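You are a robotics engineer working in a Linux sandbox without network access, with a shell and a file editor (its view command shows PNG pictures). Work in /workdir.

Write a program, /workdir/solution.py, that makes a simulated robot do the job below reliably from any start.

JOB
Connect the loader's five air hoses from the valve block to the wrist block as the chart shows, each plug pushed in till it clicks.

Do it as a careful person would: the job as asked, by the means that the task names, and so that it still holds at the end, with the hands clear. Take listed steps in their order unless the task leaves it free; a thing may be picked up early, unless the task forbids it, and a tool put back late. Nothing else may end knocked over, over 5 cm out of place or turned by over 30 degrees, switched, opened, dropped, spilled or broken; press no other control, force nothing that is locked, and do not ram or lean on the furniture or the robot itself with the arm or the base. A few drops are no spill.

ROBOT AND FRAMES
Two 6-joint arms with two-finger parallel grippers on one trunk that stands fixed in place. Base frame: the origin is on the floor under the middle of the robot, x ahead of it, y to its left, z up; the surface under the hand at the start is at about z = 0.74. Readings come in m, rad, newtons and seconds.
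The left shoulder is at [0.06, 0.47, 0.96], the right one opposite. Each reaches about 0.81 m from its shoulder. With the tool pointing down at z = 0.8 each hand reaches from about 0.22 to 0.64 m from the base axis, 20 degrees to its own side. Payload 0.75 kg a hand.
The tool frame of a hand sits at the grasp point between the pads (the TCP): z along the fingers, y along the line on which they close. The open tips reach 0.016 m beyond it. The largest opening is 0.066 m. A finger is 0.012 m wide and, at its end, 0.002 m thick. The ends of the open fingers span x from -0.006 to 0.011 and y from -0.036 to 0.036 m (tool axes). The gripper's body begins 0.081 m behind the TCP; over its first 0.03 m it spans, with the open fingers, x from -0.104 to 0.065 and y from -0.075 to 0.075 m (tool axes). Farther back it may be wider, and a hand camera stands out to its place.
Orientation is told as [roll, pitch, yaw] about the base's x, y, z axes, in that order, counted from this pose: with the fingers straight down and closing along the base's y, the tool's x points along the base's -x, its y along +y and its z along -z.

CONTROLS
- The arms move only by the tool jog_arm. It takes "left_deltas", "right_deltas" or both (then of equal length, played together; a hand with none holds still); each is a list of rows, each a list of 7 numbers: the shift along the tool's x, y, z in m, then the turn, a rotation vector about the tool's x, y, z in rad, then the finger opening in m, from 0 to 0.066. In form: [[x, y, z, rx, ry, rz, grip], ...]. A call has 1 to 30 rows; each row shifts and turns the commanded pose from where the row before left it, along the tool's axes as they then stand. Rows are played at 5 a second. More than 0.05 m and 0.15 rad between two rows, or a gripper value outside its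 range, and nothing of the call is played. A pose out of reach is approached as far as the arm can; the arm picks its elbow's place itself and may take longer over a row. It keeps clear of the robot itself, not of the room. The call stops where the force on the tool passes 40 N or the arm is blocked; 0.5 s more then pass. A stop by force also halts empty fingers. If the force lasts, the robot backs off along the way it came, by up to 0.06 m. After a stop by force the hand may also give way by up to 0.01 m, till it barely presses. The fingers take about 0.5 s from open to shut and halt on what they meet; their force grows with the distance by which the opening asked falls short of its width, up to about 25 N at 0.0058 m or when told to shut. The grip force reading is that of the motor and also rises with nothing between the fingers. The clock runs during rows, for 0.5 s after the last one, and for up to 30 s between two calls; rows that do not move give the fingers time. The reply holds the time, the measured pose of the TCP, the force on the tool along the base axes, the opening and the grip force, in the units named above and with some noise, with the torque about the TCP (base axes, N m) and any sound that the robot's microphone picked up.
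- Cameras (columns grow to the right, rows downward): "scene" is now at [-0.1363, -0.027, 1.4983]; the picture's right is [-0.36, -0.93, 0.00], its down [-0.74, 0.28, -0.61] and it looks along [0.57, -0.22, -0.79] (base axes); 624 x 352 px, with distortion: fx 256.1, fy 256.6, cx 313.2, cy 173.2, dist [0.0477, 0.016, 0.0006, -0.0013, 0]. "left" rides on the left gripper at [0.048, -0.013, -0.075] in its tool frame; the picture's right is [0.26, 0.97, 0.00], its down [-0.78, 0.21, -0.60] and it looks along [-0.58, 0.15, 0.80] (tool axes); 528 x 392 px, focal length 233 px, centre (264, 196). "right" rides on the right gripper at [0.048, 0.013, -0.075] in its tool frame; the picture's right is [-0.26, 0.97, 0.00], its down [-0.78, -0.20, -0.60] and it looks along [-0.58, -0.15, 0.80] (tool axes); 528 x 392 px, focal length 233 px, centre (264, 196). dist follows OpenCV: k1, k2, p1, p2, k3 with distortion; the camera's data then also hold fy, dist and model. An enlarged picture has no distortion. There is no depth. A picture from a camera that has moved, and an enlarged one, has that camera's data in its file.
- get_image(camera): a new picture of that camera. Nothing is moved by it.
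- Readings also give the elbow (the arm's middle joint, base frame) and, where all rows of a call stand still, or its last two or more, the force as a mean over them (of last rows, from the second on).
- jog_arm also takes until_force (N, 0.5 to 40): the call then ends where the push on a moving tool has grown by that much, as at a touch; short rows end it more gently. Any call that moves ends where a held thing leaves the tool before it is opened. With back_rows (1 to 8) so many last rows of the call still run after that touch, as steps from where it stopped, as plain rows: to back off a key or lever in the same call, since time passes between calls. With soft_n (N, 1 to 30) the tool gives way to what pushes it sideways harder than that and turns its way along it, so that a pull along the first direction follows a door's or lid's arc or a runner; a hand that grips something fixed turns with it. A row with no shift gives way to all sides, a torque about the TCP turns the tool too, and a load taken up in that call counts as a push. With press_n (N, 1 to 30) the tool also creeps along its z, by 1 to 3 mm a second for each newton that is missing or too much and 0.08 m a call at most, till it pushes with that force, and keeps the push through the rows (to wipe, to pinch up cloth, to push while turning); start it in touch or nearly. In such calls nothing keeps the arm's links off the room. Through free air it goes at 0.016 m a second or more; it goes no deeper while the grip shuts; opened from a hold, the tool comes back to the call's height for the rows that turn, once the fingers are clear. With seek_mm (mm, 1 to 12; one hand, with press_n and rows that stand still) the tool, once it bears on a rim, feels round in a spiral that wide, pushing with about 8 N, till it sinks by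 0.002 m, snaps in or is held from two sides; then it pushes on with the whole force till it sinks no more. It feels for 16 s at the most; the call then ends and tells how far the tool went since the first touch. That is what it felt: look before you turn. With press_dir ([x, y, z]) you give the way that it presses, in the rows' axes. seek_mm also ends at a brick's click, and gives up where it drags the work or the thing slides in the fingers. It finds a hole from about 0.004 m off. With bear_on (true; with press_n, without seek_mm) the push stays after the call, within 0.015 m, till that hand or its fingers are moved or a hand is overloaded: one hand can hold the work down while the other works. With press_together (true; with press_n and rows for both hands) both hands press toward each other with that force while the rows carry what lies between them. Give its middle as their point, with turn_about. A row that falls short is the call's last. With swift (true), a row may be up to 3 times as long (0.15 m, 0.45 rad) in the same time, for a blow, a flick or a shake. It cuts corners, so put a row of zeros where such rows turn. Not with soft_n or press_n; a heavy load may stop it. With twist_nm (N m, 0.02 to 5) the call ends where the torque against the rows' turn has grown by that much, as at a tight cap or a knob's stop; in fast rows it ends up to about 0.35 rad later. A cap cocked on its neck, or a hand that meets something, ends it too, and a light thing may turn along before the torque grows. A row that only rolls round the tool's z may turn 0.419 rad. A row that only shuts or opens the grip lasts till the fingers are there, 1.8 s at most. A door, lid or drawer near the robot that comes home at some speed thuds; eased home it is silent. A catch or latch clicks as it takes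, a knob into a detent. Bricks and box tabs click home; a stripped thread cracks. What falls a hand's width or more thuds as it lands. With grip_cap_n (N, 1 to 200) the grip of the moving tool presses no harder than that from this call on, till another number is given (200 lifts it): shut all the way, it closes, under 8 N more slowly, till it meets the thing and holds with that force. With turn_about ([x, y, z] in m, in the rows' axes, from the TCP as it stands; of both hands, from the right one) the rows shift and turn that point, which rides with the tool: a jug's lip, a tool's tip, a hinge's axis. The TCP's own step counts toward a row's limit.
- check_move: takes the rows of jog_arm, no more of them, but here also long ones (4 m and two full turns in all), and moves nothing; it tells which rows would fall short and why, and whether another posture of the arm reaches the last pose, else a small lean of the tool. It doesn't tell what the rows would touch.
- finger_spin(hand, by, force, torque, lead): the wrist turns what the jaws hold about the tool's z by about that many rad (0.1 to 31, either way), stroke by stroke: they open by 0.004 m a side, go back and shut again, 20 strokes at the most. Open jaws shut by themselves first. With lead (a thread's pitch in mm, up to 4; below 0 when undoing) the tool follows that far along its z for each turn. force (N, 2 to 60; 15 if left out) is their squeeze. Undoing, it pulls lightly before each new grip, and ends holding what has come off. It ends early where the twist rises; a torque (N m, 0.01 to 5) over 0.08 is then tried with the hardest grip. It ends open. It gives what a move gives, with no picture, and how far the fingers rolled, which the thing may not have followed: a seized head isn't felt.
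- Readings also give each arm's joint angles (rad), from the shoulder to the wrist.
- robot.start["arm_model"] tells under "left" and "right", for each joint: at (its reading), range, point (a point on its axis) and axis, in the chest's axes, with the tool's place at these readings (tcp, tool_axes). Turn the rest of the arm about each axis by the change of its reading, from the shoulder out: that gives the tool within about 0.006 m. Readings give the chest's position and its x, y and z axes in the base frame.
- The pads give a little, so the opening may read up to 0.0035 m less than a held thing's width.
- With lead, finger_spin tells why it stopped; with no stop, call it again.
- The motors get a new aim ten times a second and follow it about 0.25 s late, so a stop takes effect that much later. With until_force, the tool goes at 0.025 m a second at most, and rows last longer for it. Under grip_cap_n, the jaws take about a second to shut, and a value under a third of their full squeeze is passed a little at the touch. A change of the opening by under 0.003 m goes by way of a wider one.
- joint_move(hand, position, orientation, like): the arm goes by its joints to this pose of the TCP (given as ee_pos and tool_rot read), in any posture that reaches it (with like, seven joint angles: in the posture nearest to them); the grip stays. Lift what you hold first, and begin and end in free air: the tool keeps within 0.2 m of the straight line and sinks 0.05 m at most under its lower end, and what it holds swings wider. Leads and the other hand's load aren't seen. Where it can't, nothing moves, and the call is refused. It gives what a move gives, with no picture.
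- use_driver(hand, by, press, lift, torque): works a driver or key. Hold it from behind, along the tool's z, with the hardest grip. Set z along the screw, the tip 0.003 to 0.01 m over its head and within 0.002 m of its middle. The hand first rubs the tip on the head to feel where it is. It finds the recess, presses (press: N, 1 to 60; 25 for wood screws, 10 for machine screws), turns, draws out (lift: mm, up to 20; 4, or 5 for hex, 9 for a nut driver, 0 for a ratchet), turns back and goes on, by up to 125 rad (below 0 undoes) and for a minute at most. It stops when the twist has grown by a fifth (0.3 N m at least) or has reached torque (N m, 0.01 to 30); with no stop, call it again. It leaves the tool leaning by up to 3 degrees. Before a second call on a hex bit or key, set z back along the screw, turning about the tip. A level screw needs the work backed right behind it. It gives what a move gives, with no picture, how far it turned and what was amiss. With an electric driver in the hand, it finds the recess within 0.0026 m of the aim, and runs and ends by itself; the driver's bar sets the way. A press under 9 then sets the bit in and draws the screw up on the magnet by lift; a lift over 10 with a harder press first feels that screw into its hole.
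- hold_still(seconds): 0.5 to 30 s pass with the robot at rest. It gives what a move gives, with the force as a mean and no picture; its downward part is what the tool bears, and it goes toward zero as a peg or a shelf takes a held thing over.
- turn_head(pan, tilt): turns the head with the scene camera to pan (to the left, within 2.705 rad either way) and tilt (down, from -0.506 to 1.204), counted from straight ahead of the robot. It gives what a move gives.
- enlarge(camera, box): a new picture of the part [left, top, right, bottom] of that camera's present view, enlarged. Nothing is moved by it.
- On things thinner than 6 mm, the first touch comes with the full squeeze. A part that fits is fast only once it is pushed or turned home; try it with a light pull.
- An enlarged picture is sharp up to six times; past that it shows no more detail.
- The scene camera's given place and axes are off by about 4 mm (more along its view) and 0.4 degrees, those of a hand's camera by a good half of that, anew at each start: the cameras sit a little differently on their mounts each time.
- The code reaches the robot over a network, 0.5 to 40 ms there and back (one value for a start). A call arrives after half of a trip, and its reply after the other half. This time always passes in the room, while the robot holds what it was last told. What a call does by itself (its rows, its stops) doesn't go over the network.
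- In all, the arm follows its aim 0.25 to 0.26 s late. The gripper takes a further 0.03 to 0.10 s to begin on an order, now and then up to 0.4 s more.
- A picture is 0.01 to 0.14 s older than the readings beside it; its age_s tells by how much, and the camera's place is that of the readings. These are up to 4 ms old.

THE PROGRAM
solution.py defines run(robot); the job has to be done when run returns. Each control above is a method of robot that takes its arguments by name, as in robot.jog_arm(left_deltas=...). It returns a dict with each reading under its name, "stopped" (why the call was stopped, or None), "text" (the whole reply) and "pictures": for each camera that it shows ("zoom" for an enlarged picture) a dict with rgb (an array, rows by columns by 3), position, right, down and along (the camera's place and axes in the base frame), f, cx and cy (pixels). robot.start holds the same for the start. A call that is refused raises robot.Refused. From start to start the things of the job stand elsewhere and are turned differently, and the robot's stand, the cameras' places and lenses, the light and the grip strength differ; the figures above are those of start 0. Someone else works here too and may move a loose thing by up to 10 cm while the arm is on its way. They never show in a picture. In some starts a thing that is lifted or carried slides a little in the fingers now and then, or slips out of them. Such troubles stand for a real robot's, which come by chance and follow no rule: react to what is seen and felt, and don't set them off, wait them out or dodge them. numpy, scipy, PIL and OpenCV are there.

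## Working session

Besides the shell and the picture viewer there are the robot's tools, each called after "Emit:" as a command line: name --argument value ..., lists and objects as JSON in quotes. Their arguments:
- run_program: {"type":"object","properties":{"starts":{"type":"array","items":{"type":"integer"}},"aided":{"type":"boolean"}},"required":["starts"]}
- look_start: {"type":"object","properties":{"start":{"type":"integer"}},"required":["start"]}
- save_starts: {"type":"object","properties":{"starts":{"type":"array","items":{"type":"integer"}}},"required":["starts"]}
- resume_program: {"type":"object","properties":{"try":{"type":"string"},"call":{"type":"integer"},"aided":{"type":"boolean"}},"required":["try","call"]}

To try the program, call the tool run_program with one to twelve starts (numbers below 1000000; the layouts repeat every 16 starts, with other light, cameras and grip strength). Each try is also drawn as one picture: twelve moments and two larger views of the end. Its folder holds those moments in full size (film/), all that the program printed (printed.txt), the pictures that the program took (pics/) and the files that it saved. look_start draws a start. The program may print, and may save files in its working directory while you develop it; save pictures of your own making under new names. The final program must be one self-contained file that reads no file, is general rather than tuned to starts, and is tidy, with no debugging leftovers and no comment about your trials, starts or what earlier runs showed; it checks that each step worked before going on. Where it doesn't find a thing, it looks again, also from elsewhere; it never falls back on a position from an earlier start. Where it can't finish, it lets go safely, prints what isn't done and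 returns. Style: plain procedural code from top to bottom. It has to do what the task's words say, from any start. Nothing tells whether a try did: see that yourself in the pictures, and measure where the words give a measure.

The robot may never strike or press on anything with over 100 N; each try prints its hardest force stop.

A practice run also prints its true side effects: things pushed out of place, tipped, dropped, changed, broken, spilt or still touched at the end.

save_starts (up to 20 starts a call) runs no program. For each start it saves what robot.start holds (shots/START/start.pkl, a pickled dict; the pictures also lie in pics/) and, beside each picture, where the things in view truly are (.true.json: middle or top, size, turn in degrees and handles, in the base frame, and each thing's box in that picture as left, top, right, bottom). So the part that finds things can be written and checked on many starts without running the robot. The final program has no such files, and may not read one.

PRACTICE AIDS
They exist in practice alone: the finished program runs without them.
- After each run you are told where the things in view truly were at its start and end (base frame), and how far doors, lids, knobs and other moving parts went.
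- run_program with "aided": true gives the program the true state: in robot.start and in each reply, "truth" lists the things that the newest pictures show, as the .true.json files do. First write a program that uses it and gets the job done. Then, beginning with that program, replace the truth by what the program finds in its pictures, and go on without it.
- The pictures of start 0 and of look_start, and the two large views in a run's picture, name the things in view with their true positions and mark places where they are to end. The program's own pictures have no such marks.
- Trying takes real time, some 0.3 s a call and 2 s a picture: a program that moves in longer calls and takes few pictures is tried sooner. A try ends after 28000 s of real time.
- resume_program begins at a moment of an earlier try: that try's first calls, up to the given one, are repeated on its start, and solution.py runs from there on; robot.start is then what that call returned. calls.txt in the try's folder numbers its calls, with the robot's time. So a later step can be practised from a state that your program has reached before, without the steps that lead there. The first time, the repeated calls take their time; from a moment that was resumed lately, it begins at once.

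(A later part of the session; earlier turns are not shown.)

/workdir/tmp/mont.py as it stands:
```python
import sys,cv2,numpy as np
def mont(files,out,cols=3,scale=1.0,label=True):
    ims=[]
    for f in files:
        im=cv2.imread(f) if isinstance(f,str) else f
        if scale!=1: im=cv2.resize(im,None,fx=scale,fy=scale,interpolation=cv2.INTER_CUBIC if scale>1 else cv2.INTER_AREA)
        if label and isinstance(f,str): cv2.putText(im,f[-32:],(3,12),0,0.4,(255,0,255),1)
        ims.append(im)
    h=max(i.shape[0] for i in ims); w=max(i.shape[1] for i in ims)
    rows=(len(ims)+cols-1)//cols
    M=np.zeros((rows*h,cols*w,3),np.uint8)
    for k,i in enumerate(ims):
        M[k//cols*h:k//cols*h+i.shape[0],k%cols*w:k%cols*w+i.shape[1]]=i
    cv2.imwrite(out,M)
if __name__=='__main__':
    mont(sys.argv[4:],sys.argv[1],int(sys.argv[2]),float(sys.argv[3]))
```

View /workdir/tmp/a.png

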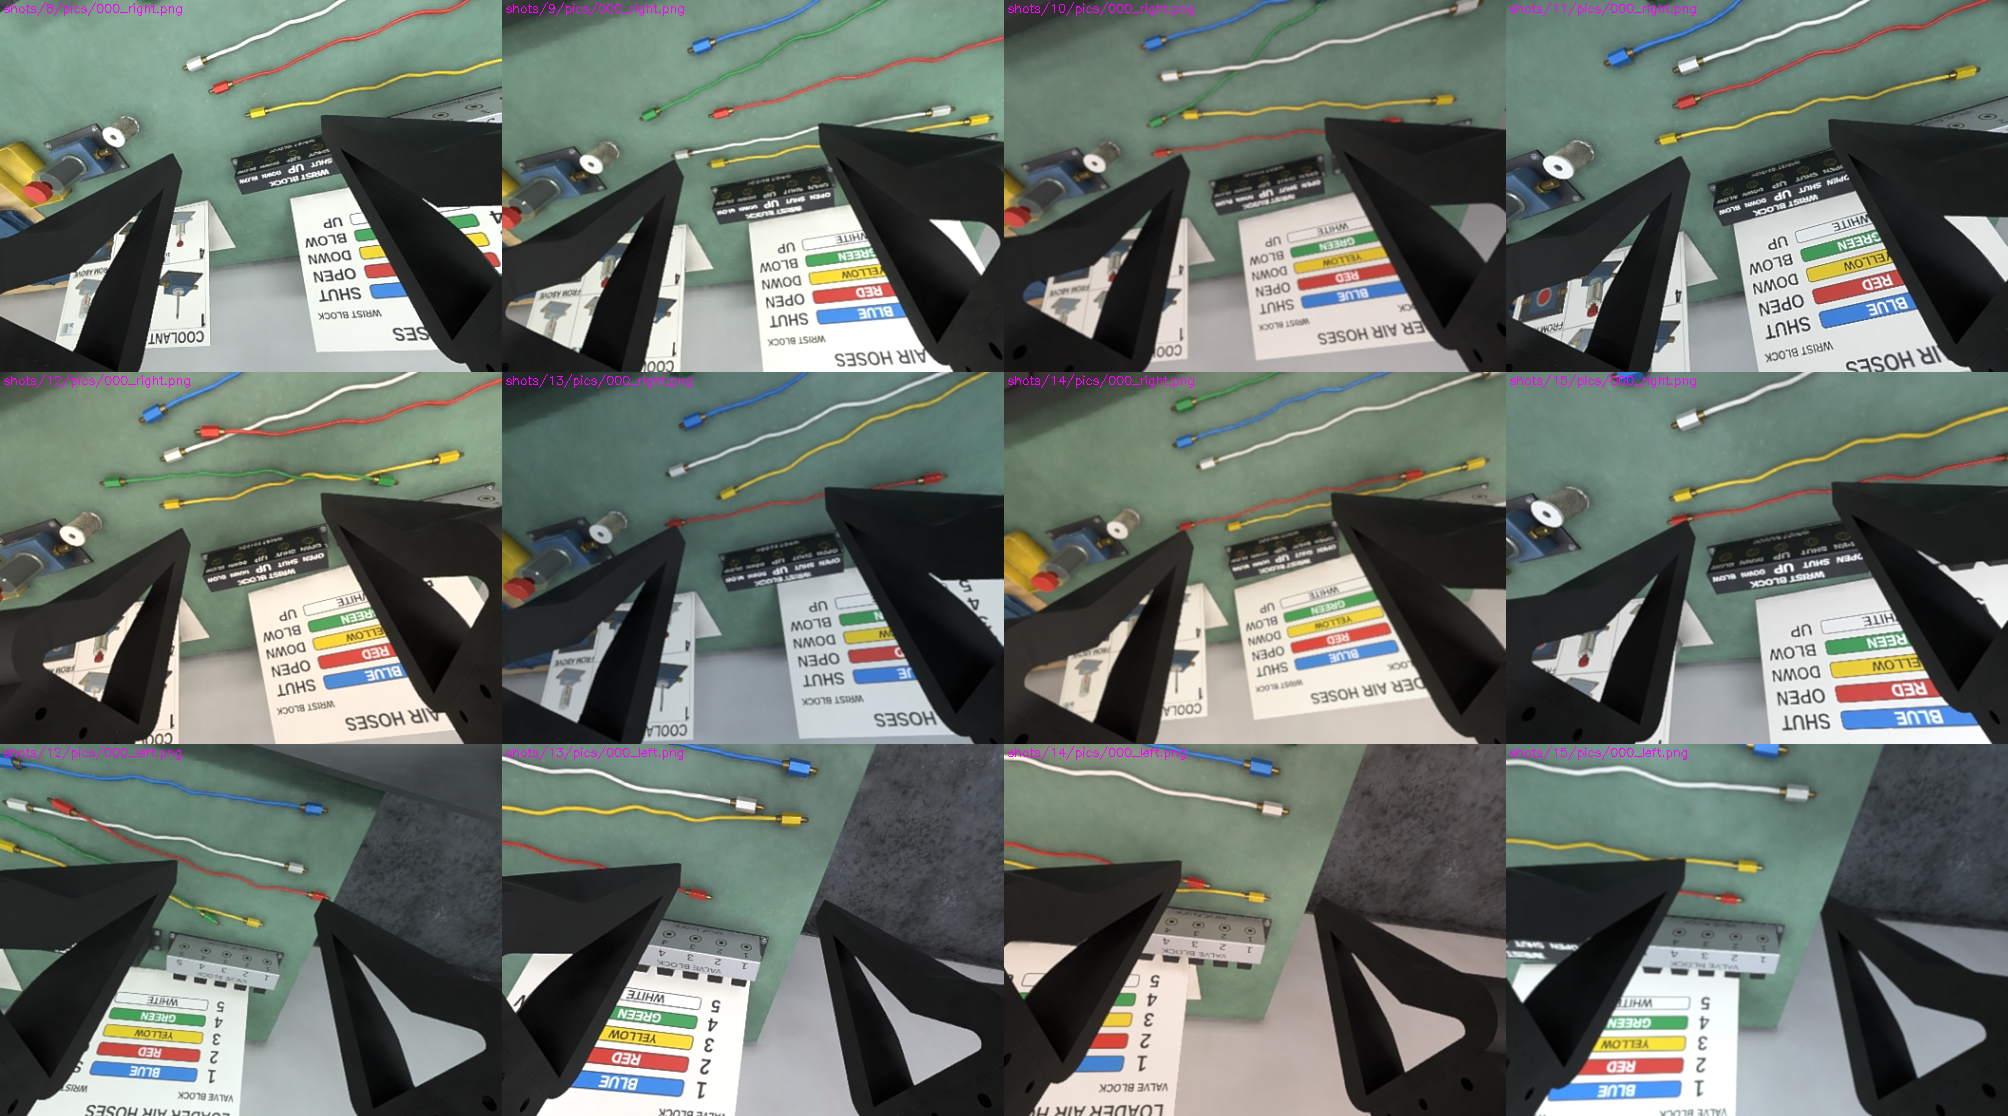

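```bash
cd /workdir; ls -R runs/003_start0 | head -70; head -c 5000 runs/003_start0/printed.txt; cat runs/003_start0/calls.txt | cut -c1-200 | head -40; ls
```

```text
runs/003_start0:
calls.txt
film
film.png
log.pkl
pics
printed.txt
solution.py

runs/003_start0/film:
00_0s.png
01_6s.png
02_6s.png
03_6s.png
04_6s.png
05_11s.png
06_11s.png
07_17s.png
08_17s.png
09_22s.png
10_22s.png
11_24s.png

runs/003_start0/pics:
000_left.json
000_left.png
000_right.json
000_right.png
000_scene.json
000_scene.png
005_scene.json
005_scene.png
006_zoom.json
006_zoom.png
008_left.json
008_left.png
009_zoom.json
009_zoom.png
012_right.json
012_right.png
013_zoom.json
013_zoom.png
032_left.json
032_left.png
/workdir/runs/003_start0 ['.link', 'solution.py', 'printed.txt', 'pics'] True 3.13.15 (main, Aug  5 2026, 12:25:43) [GCC 15.3.0]
['Refused', '_answer', '_n', 'start']
[{'name': 'green air hose', 'centre': [0.325, -0.167, 0.744], 'corners': [[0.313, -0.376, 0.748], [0.313, -0.376, 0.748], [0.364, 0.038, 0.748], [0.364, 0.038, 0.748]], 'top_z': 0.748}, {'name': 'green hose plug', 'centre': [0.371, 0.058, 0.748], 'size': [0.015, 0.018, 0.046], 'yaw': 50.0, 'tilt': 90, 'foot_top_z': [0.74, 0.755]}, {'name': 'green hose plug', 'centre': [0.315, -0.397, 0.748], 'size': [0.015, 0.018, 0.046], 'yaw': 116.0, 'tilt': 90, 'foot_top_z': [0.74, 0.755]}, {'name': 'blue air hose', 'centre': [0.239, -0.004, 0.744], 'corners': [[0.2, 0.202, 0.748], [0.278, -0.21, 0.748], [0.278, -0.21, 0.748], [0.2, 0.202, 0.748]], 'top_z': 0.748}, {'name': 'blue hose plug', 'centre': [0.282, -0.231, 0.748], 'size': [0.015, 0.018, 0.046], 'yaw': 21.0, 'tilt': 90, 'foot_top_z': [0.74, 0.755]}, {'name': 'white air hose', 'centre': [0.28, -0.101, 0.75], 'corners': [[0.301, 0.104, 0.748], [0.316, -0.303, 0.749], [0.316, -0.303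, 0.749], [0.301, 0.104, 0.748]], 'top_z': 0.758}, {'name': 'white hose plug', 'centre': [0.307, 0.124, 0.748], 'size': [0.015, 0.018, 0.046], 'yaw': 165.0, 'tilt': 90, 'foot_top_z': [0.736, 0.759]}, {'name': 'white hose plug', 'centre': [0.323, -0.323, 0.748], 'size': [0.015, 0.018, 0.046], 'yaw': 21.0, 'tilt': 88, 'foot_top_z': [0.736, 0.76]}, {'name': 'red air hose', 'centre': [0.421, -0.021, 0.745], 'corners': [[0.366, -0.223, 0.748], [0.366, -0.223, 0.748], [0.473, 0.183, 0.748], [0.473, 0.183, 0.748]], 'top_z': 0.748}, {'name': 'red hose plug', 'centre': [0.478, 0.203, 0.748], 'size': [0.015, 0.018, 0.046], 'yaw': 27.0, 'tilt': 90, 'foot_top_z': [0.74, 0.755]}, {'name': 'red hose plug', 'centre': [0.361, -0.243, 0.748], 'size': [0.015, 0.018, 0.046], 'yaw': 106.0, 'tilt': 90, 'foot_top_z': [0.74, 0.755]}, {'name': 'yellow air hose', 'centre': [0.435, -0.074, 0.743], 'corners': [[0.403, 0.133, 0.748], [0.447, -0.28, 0.748], [0.447, -0.28, 0.748], [0.403, 0.133, 0.748]], 'top_z': 0.748}, {'name': 'yellow hose plug', 'centre': [0.403, 0.154, 0.748], 'size': [0.015, 0.018, 0.046], 'yaw': 53.0, 'tilt': 90, 'foot_top_z': [0.74, 0.755]}, {'name': 'yellow hose plug', 'centre': [0.443, -0.3, 0.748], 'size': [0.015, 0.018, 0.046], 'yaw': 36.0, 'tilt': 90, 'foot_top_z': [0.74, 0.755]}, {'name': 'new cartridge', 'centre': [0.385, -0.5, 0.77], 'size': [0.038, 0.038, 0.06], 'yaw': 90.0, 'tilt': 0, 'foot_top_z': [0.74, 0.8]}]
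GO left [0.35, 0.33, 1.0] [0, 0, 0] 
 time: 2.4
left_ee_pos: [0.3484, 0.3277, 0.9997]
left_tool_rot: [-0.007, 0.007, 0.004]
left_force: [5.1, -2.5, 2.2]
left_ft_torque: [0.11, 0.05, 0.09]
left_opening: 0.0658
left_grip_force: 0.2
left_joint angles: [0.452, -0.099, 0.0, 1.888, 0.01, 1.356, 0.452]
left_elbow: [0.0853, 0.4575, 1.2621]
right_ee_pos: [0.3233, -0.1425, 1.0253]
right_tool_rot: [-0.016, 0.012, 0.004]
right_force: [-0.1, 0.0, 0.0]
right_ft_torque: [-0.01, -0.04, -0.02]
right_opening: 0.066
right_grip_force: 0.0
right_joint angles: [0.894, 0.223, 0.0, 1.395, 0.0, 1.545, 0.89]
right_elbow: [0.1391, -0.3741, 1.241]
left joints allow a turn about the tool's z of: [3.491, -2.618]
chest position: [0.0, 0.0, 0.96]
chest axes: [[1.0, 0.0, 0.0], [0.0, 1.0, 0.0], [0.0, 0.0, 1.0]]
head pan, tilt: [-0.365, 0.911] []
GO right [0.35, -0.35, 1.0] [0, 0, 0] 
 time: 4.5
left_ee_pos: [0.3482, 0.3278, 0.9996]
left_tool_rot: [-0.009, 0.007, 0.002]
left_force: [4.0, -2.2, -0.2]
left_ft_torque: [0.04, 0.02, 0.07]
left_opening: 0.0658
left_grip_force: 0.1
left_joint angles: [0.452, -0.101, 0.0, 1.89, 0.012, 1.356, 0.449]
left_elbow: [0.0853, 0.4575, 1.2621]
right_ee_pos: [0.3507, -0.3479, 0.9991]
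right_tool_rot: [0.003, 0.005, 0.002]
right_force: [4.6, 2.8, 0.8]
right_ft_torque: [-0.04, 0.05, -0.05]
right_opening: 0.066
right_grip_force: 0.0
right_joint angles: [0.394, -0.119, 0.0, 1.911, 0.005, 1.353, 0.391]
right_elbow: [0.083, -0.462, 1.2661]
right joints allow a turn about the tool's z of: [2.618, -3.316]
chest position: [0.0, 0.0, 0.96]
chest axes: [[1.0, 0.0, 0.0], [0.0, 1.0, 0.0], [0.0, 0.0, 1.0]]
head pan, tilt: [-0.365, 0.911] []
time: 5.8
left_ee_pos: [0.3481, 0.3278, 0.9996]
left_tool_rot: [-0.009, 0.007, 0.002]
left_force: [3.7, -2.7, 0.9]
left_ft_torque: [0.08, 0.06, 0.05]
left_opening: 0.0658
left_grip_force: 0.0
left_joint angles: [0.45, -0.101, 0.0, 1.89, 0.012, 1.356, 0.449]
left_elbow: [0.0853, 0.4575, 1.2621]
right_ee_pos: [0.3504, -0.3479, 0.9989]
right_tool_rot: [0.005, 0.005, 0.002]
right_force: [6.3, 2.3, 1.5]
right_ft_torque: [-0.07, 0.06, -0.08]
right_opening: 0.066
right_grip_force: 0.1
right_joint angles: [0.394, -0.12, 0.0, 1.913, 0.007, 1.353, 0.389]
right_elbow: [0.0799, -0.4605, 1.2632]
chest position: [0.0, 0.0, 0.96]
chest axes: [[1.0, 0.0, 0.0], [0.0, 1.0, 0.0], [0.0, 0.0, 1.0]]
head pan, tilt: [-0.051, 0.799] []
taken
2.52 times; it has an f, cx and cy of its own {'position': array([-0.12561 2.4 s jog_arm
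2 4.5 s jog_arm
3 5.8 s turn_head
4 5.8 s get_image
5 5.8 s enlarge
6 8.4 s jog_arm
7 8.4 s get_image
8 8.5 s enlarge
9 11.4 s jog_arm
10 11.4 s get_image
11 11.5 s enlarge
12 12.2 s jog_arm
13 13.0 s jog_arm
14 13.7 s jog_arm
15 14.5 s jog_arm
16 15.2 s jog_arm
17 15.9 s jog_arm
18 16.7 s jog_arm
19 17.4 s jog_arm
20 18.2 s jog_arm
21 18.9 s jog_arm
22 19.6 s jog_arm
23 20.4 s jog_arm
24 21.1 s jog_arm
25 21.9 s jog_arm
26 22.6 s jog_arm
27 23.8 s jog_arm
28 23.8 s get_image
pics
runs
shots
solution.py
start0
tmp
```

View /workdir/runs/003_start0/film.png

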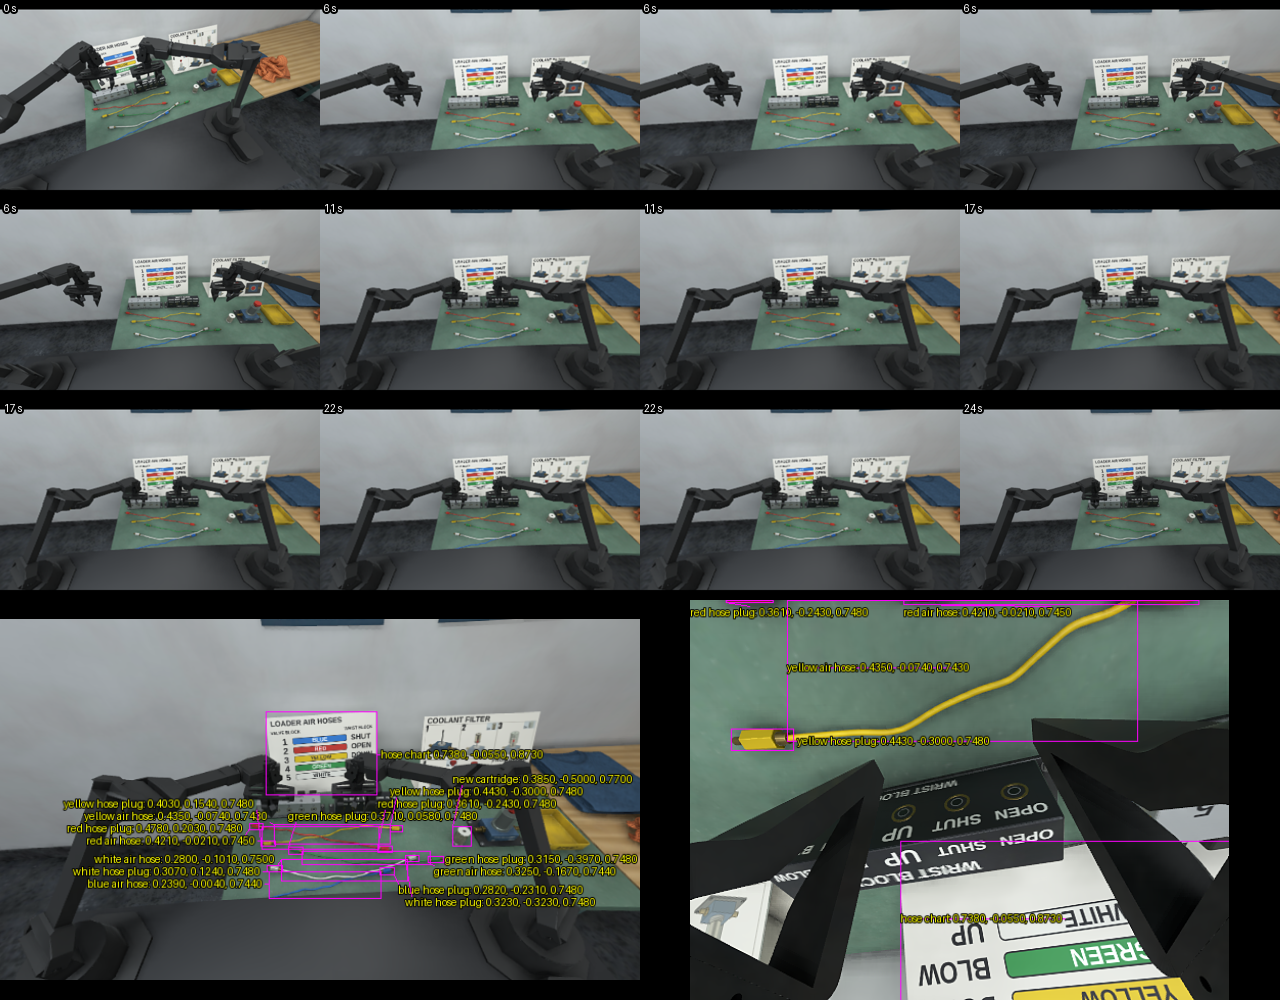

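```bash
cd /workdir; P=runs/003_start0/pics; python3 tmp/mont.py tmp/a.png 3 1.2 $P/005_scene.png $P/006_zoom.png $P/008_left.png $P/009_zoom.png $P/012_right.png $P/013_zoom.png $P/032_left.png; cat $P/006_zoom.json $P/009_zoom.json; python3 -c "
import cv2
for f in ['006_zoom','009_zoom']: print(cv2.imread('$P/'+f+'.png').shape)"; grep -A4 -n "^GO" runs/003_start0/printed.txt | tail -12;  grep -n "times" runs/003_start0/printed.txt
```

```text
{"position": [-0.1256, -0.0042, 1.5071], "right": [-0.0505, -0.9987, 0.0], "down": [-0.7157, 0.0362, -0.6974], "along": [0.6965, -0.0352, -0.7167], "f": 646.6, "cx": 307.0, "cy": 282.7, "age_s": 0.025}{"position": [0.4033, 0.1116, 0.926], "right": [-0.2494, 0.9684, 0.0009], "down": [0.7758, 0.1992, 0.5987], "along": [0.5796, 0.15, -0.801], "f": 608.2, "cx": 264.0, "cy": 250.9, "age_s": 0.038}(350, 624, 3)
(392, 528, 3)
--
70:GO left [0.45, 0.12, 0.85] [0, 0, 0] 
71- time: 8.4
72-left_ee_pos: [0.4512, 0.1242, 0.8509]
73-left_tool_rot: [0.002, -0.002, -0.007]
74-left_force: [-5.8, 6.8, -0.3]
--
93:GO right [0.45, -0.14, 0.85] [0, 0, 0] 
94- time: 11.4
95-left_ee_pos: [0.4518, 0.1235, 0.8509]
96-left_tool_rot: [0.002, -0.003, -0.007]
97-left_force: [-6.7, 5.8, 0.2]
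69:2.52 times; it has an f, cx and cy of its own {'position': array([-0.1256, -0.0042,  1.5071]), 'right': array([-0.0505, -0.9987,  0.    ]), 'down': array([-0.7157,  0.0362, -0.6974]), 'along': array([ 0.6965, -0.0352, -0.7167]), 'f': 646.6, 'cx': 307.0, 'cy': 282.7, 'age_s': 0.025} (350, 624, 3)
92:2.61 times; it has an f, cx and cy of its own {'position': array([0.4033, 0.1116, 0.926 ]), 'right': array([-2.494e-01,  9.684e-01,  9.000e-04]), 'down': array([0.7758, 0.1992, 0.5987]), 'along': array([ 0.5796,  0.15  , -0.801 ]), 'f': 608.2, 'cx': 264.0, 'cy': 250.9, 'age_s': 0.038} (392, 528, 3)
```

View /workdir/tmp/a.png

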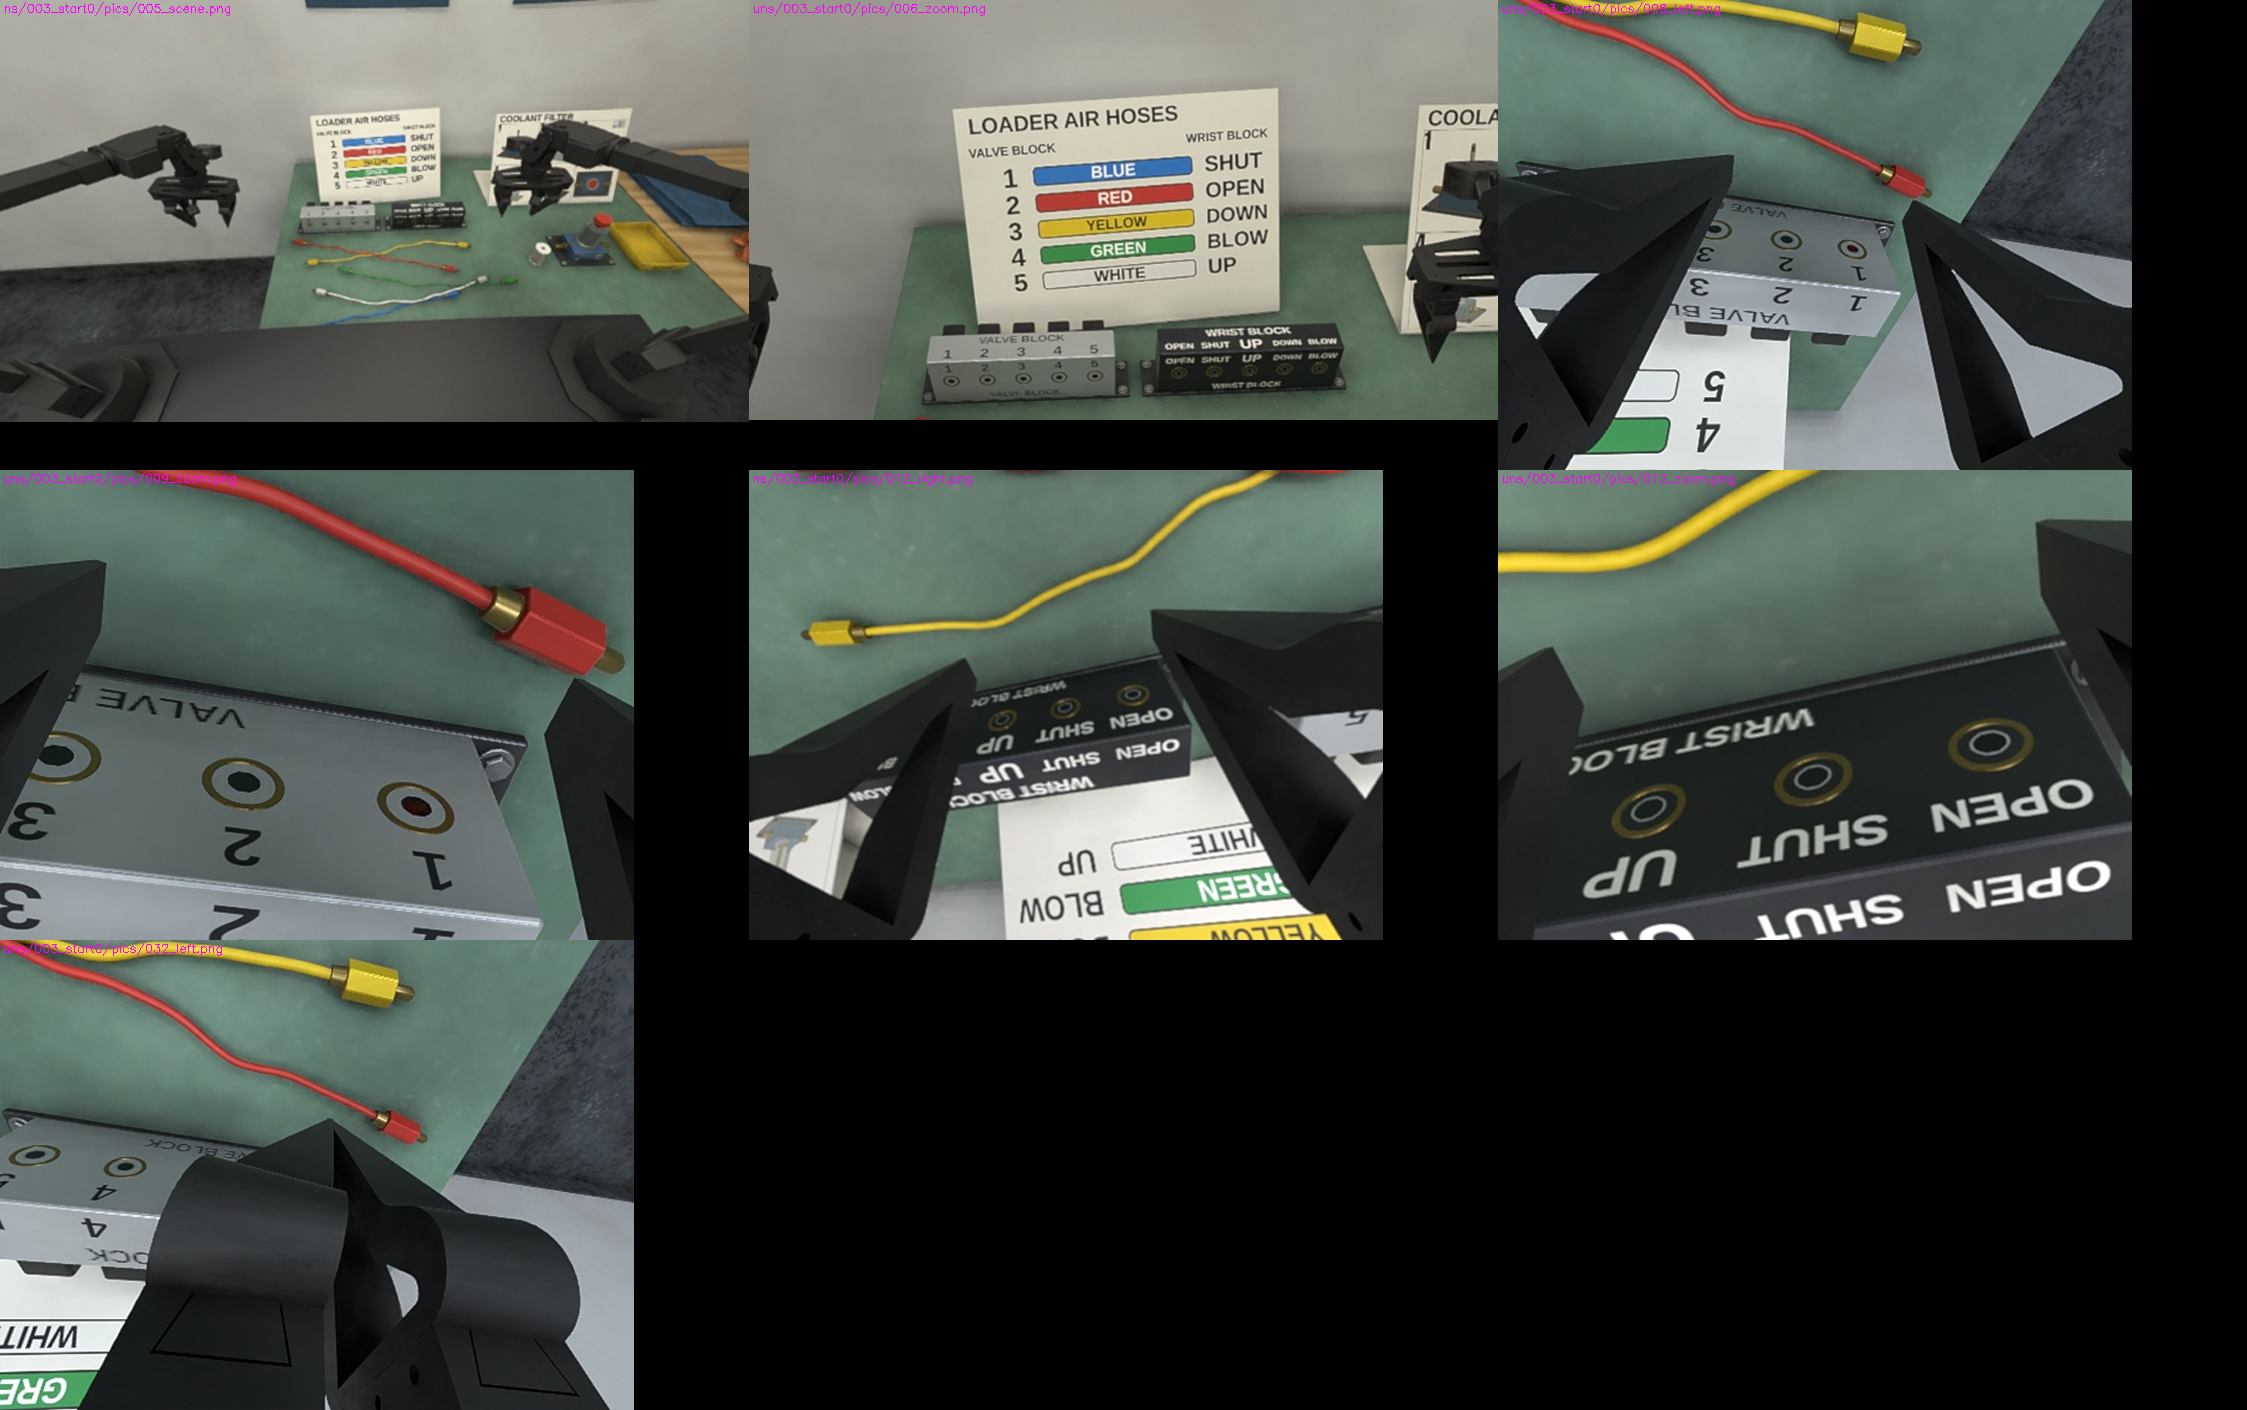

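```bash
mkdir -p /workdir/dev; cd /workdir; cat > dev/lib.py <<'E'
import numpy as np, pickle
from scipy.spatial.transform import Rotation as Rot
R0=np.diag([-1.,1,-1])
def rmat(rpy): return Rot.from_euler('xyz',rpy).as_matrix()@R0
def rpy(R): return Rot.from_matrix(R@R0).as_euler('xyz')
def rv2m(v): return Rot.from_rotvec(v).as_matrix()
def m2rv(R): return Rot.from_matrix(R).as_rotvec()
def pose(r,h): return np.array(r[h+'_ee_pos']),rmat(r[h+'_tool_rot'])
def rows(p0,Ra,p1,Rb,g,step=0.03,turn=0.12):
    rv=m2rv(Ra.T@Rb)
    n=int(max(1,np.ceil(np.linalg.norm(p1-p0)/step-1e-6),np.ceil(np.linalg.norm(rv)/turn)))
    out=[];R=Ra
    for i in range(n):
        out.append(list(map(float,R.T@(p1-p0)/n))+list(map(float,rv/n))+[g])
        R=R@rv2m(rv/n)
    return out
JI=[0,1,3,4,5,6]
class Kin:
    def __init__(s,start,h):
        m=start['arm_model'][h]
        s.at=np.array(m['at'])[JI]; s.pt=np.array(m['point'])[JI]; s.ax=np.array(m['axis'])[JI]
        s.ax/=np.linalg.norm(s.ax,axis=1)[:,None]
        s.tcp=np.array(m['tcp']); U,_,V=np.linalg.svd(np.array(m['tool_axes']).T); s.R=U@V
        s.cp=np.array(start['chest position']); U,_,V=np.linalg.svd(np.array(start['chest axes']).T); s.cR=U@V
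    def fk(s,q):
        R=s.cR.copy(); t=s.cp.copy(); A=[];P=[]
        for i in range(6):
            A.append(R@s.ax[i]); P.append(R@s.pt[i]+t)
            Ri=rv2m(s.ax[i]*(q[i]-s.at[i])); t=t+R@(s.pt[i]-Ri@s.pt[i]); R=R@Ri
        p=R@s.tcp+t
        J=np.array([np.r_[np.cross(a,p-c),a] for a,c in zip(A,P)]).T
        return p,R@s.R,J
    def ik(s,p,R,q):
        q=np.array(q,float)
        for _ in range(30):
            pp,RR,J=s.fk(q); e=np.r_[p-pp,m2rv(R@RR.T)]
            d=np.linalg.solve(J.T@J+1e-9*np.eye(6),J.T@e); q+=d*min(1,0.3/(np.abs(d).max()+1e-12))
            if np.abs(d).max()<1e-7: break
        return q
def joints(r,h): return np.array(r[h+'_joint angles'])[JI]
class Bot:
    def __init__(s,robot):
        s.robot=robot; s.r=robot.start; s.log=[('start',{},robot.start,None)]
        s.cmd={h:pose(s.r,h) for h in('left','right')}; s.g={h:s.r[h+'_opening'] for h in('left','right')}
        s.g={h:min(0.066,max(0,v)) for h,v in s.g.items()}
    def call(s,name,**k):
        r=getattr(s.robot,name)(**k)
        if 'left_ee_pos' in r: s.r=r
        s.log.append((name,k,r,dict(s.cmd)))
        return r
    def go(s,h,p,R=None,g=None,step=0.03,turn=0.12,still=0,**k):
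        p0,Ra=s.cmd[h]
        if R is None: R=Ra
        if g is not None: s.g[h]=g
        rw=rows(p0,Ra,np.array(p,float),R,s.g[h],step,turn)+[[0,0,0,0,0,0,s.g[h]]]*still
        s.cmd[h]=(np.array(p,float),R)
        for i in range(0,len(rw),30):
            r=s.call('jog_arm',**{h+'_deltas':rw[i:i+30]},**k)
            if r['stopped']: print('STOP',r['stopped']); break
        return r
    def by(s,h,d,**k): return s.go(h,s.cmd[h][0]+np.array(d),**k)
    def pic(s,c): return s.call('get_image',camera=c)['pictures'][c]
    def zoom(s,c,box): return s.call('enlarge',camera=c,box=[int(b) for b in box])['pictures']['zoom']
    def save(s): pickle.dump(s.log,open('log.pkl','wb'))
def proj(c,P):
    P=np.atleast_2d(P)-c['position']; z=P@c['along']; x=P@c['right']/z; y=P@c['down']/z
    if 'dist' in c:
        k1,k2,p1,p2,k3=c['dist']; r2=x*x+y*y; d=1+k1*r2+k2*r2*r2+k3*r2**3
        x,y=x*d+2*p1*x*y+p2*(r2+2*x*x),y*d+p1*(r2+2*y*y)+2*p2*x*y
    return np.c_[c['f']*x+c['cx'],c.get('fy',c['f'])*y+c['cy']]
def ray(c,u,v): return c['along']+(u-c['cx'])/c['f']*c['right']+(v-c['cy'])/c['f']*c['down']
def onz(c,u,v,z):
    d=ray(c,u,v); return c['position']+d*(z-c['position'][2])/d[2]
E
cat > solution.py <<'E'
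import sys; sys.path.insert(0,'/workdir/dev')
from lib import *
def run(robot):
    b=Bot(robot)
    b.go('left',[0.35,0.33,1.0],R0); b.go('right',[0.35,-0.35,1.0],R0)
    b.call('turn_head',pan=-0.05,tilt=0.8)
    c=b.pic('scene')
    for P in ([0.56,0.08,0.77],[0.56,-0.17,0.77]):
        u,v=proj(c,P)[0]; b.zoom('scene',[u-52,v-29,u+52,v+29])
    for h,y,s in (('left',0.08,1),('right',-0.17,-1)):
        for p,o in (([0.40,y,0.90],[0,-0.3,0]),([0.42,y,0.82],[0,-0.5,0]),([0.45,y+0.1*s,0.85],[0,-0.3,-0.6*s]),([0.5,y,0.93],[0,0.2,0])):
            b.go(h,p,rmat(o),still=2); b.pic(h); b.zoom(h,[132,20,396,216])
        b.go(h,[0.48,y,0.83],R0,still=2)
        for d in ([1,0,0],[0,1,0],[0,0,1]):
            for sg in (1,-1,-1,1):
                for i in range(7): b.by(h,np.array(d)*0.002*sg)
        b.go(h,[0.35,0.33*s,1.0],R0)
    b.save()
E
```

```text
(no output)
```

Emit:
run_program --starts '[0]' --aided true

```text
start 0: the program ran to its end; ended at 157 s after 202 calls; force stops 0; side effects: none; picture: runs/004_start0/film.png
truly, at the start (base frame, m): green air hose middle [0.325, -0.167, 0.744]; green hose plug middle [0.371, 0.058, 0.748], turned 50.0 degrees; green hose plug middle [0.315, -0.397, 0.748], turned 116.0 degrees; blue air hose middle [0.239, -0.004, 0.744]; blue hose plug middle [0.282, -0.231, 0.748], turned 21.0 degrees; white air hose middle [0.28, -0.101, 0.75]; white hose plug middle [0.307, 0.124, 0.748], turned 165.0 degrees; white hose plug middle [0.323, -0.323, 0.748], turned 21.0 degrees; red air hose middle [0.421, -0.021, 0.745]; red hose plug middle [0.478, 0.203, 0.748], turned 27.0 degrees; red hose plug middle [0.361, -0.243, 0.748], turned 106.0 degrees; yellow air hose middle [0.435, -0.074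, 0.743]; yellow hose plug middle [0.403, 0.154, 0.748], turned 53.0 degrees; yellow hose plug middle [0.443, -0.3, 0.748], turned 36.0 degrees; new cartridge middle [0.385, -0.5, 0.77], turned 90.0 degrees
truly, at the end (base frame, m): green air hose middle [0.325, -0.167, 0.744]; green hose plug middle [0.371, 0.058, 0.748], turned 50.0 degrees; green hose plug middle [0.315, -0.397, 0.748], turned 116.0 degrees; blue air hose middle [0.239, -0.004, 0.744]; blue hose plug middle [0.282, -0.231, 0.748], turned 21.0 degrees; white air hose middle [0.28, -0.101, 0.75]; white hose plug middle [0.307, 0.124, 0.748], turned 165.0 degrees; white hose plug middle [0.323, -0.323, 0.748], turned 21.0 degrees; red air hose middle [0.421, -0.021, 0.745]; red hose plug middle [0.478, 0.203, 0.748], turned 27.0 degrees; red hose plug middle [0.361, -0.243, 0.748], turned 106.0 degrees; yellow air hose middle [0.435, -0.074, 0.743]; yellow hose plug middle [0.403, 0.154, 0.748], turned 53.0 degrees; yellow hose plug middle [0.443, -0.3, 0.748], turned 36.0 degrees; new cartridge middle [0.385, -0.5, 0.77], turned 90.0 degrees; clamp nut middle [0.415, -0.64, 0.87], turned -90.0 degrees
```

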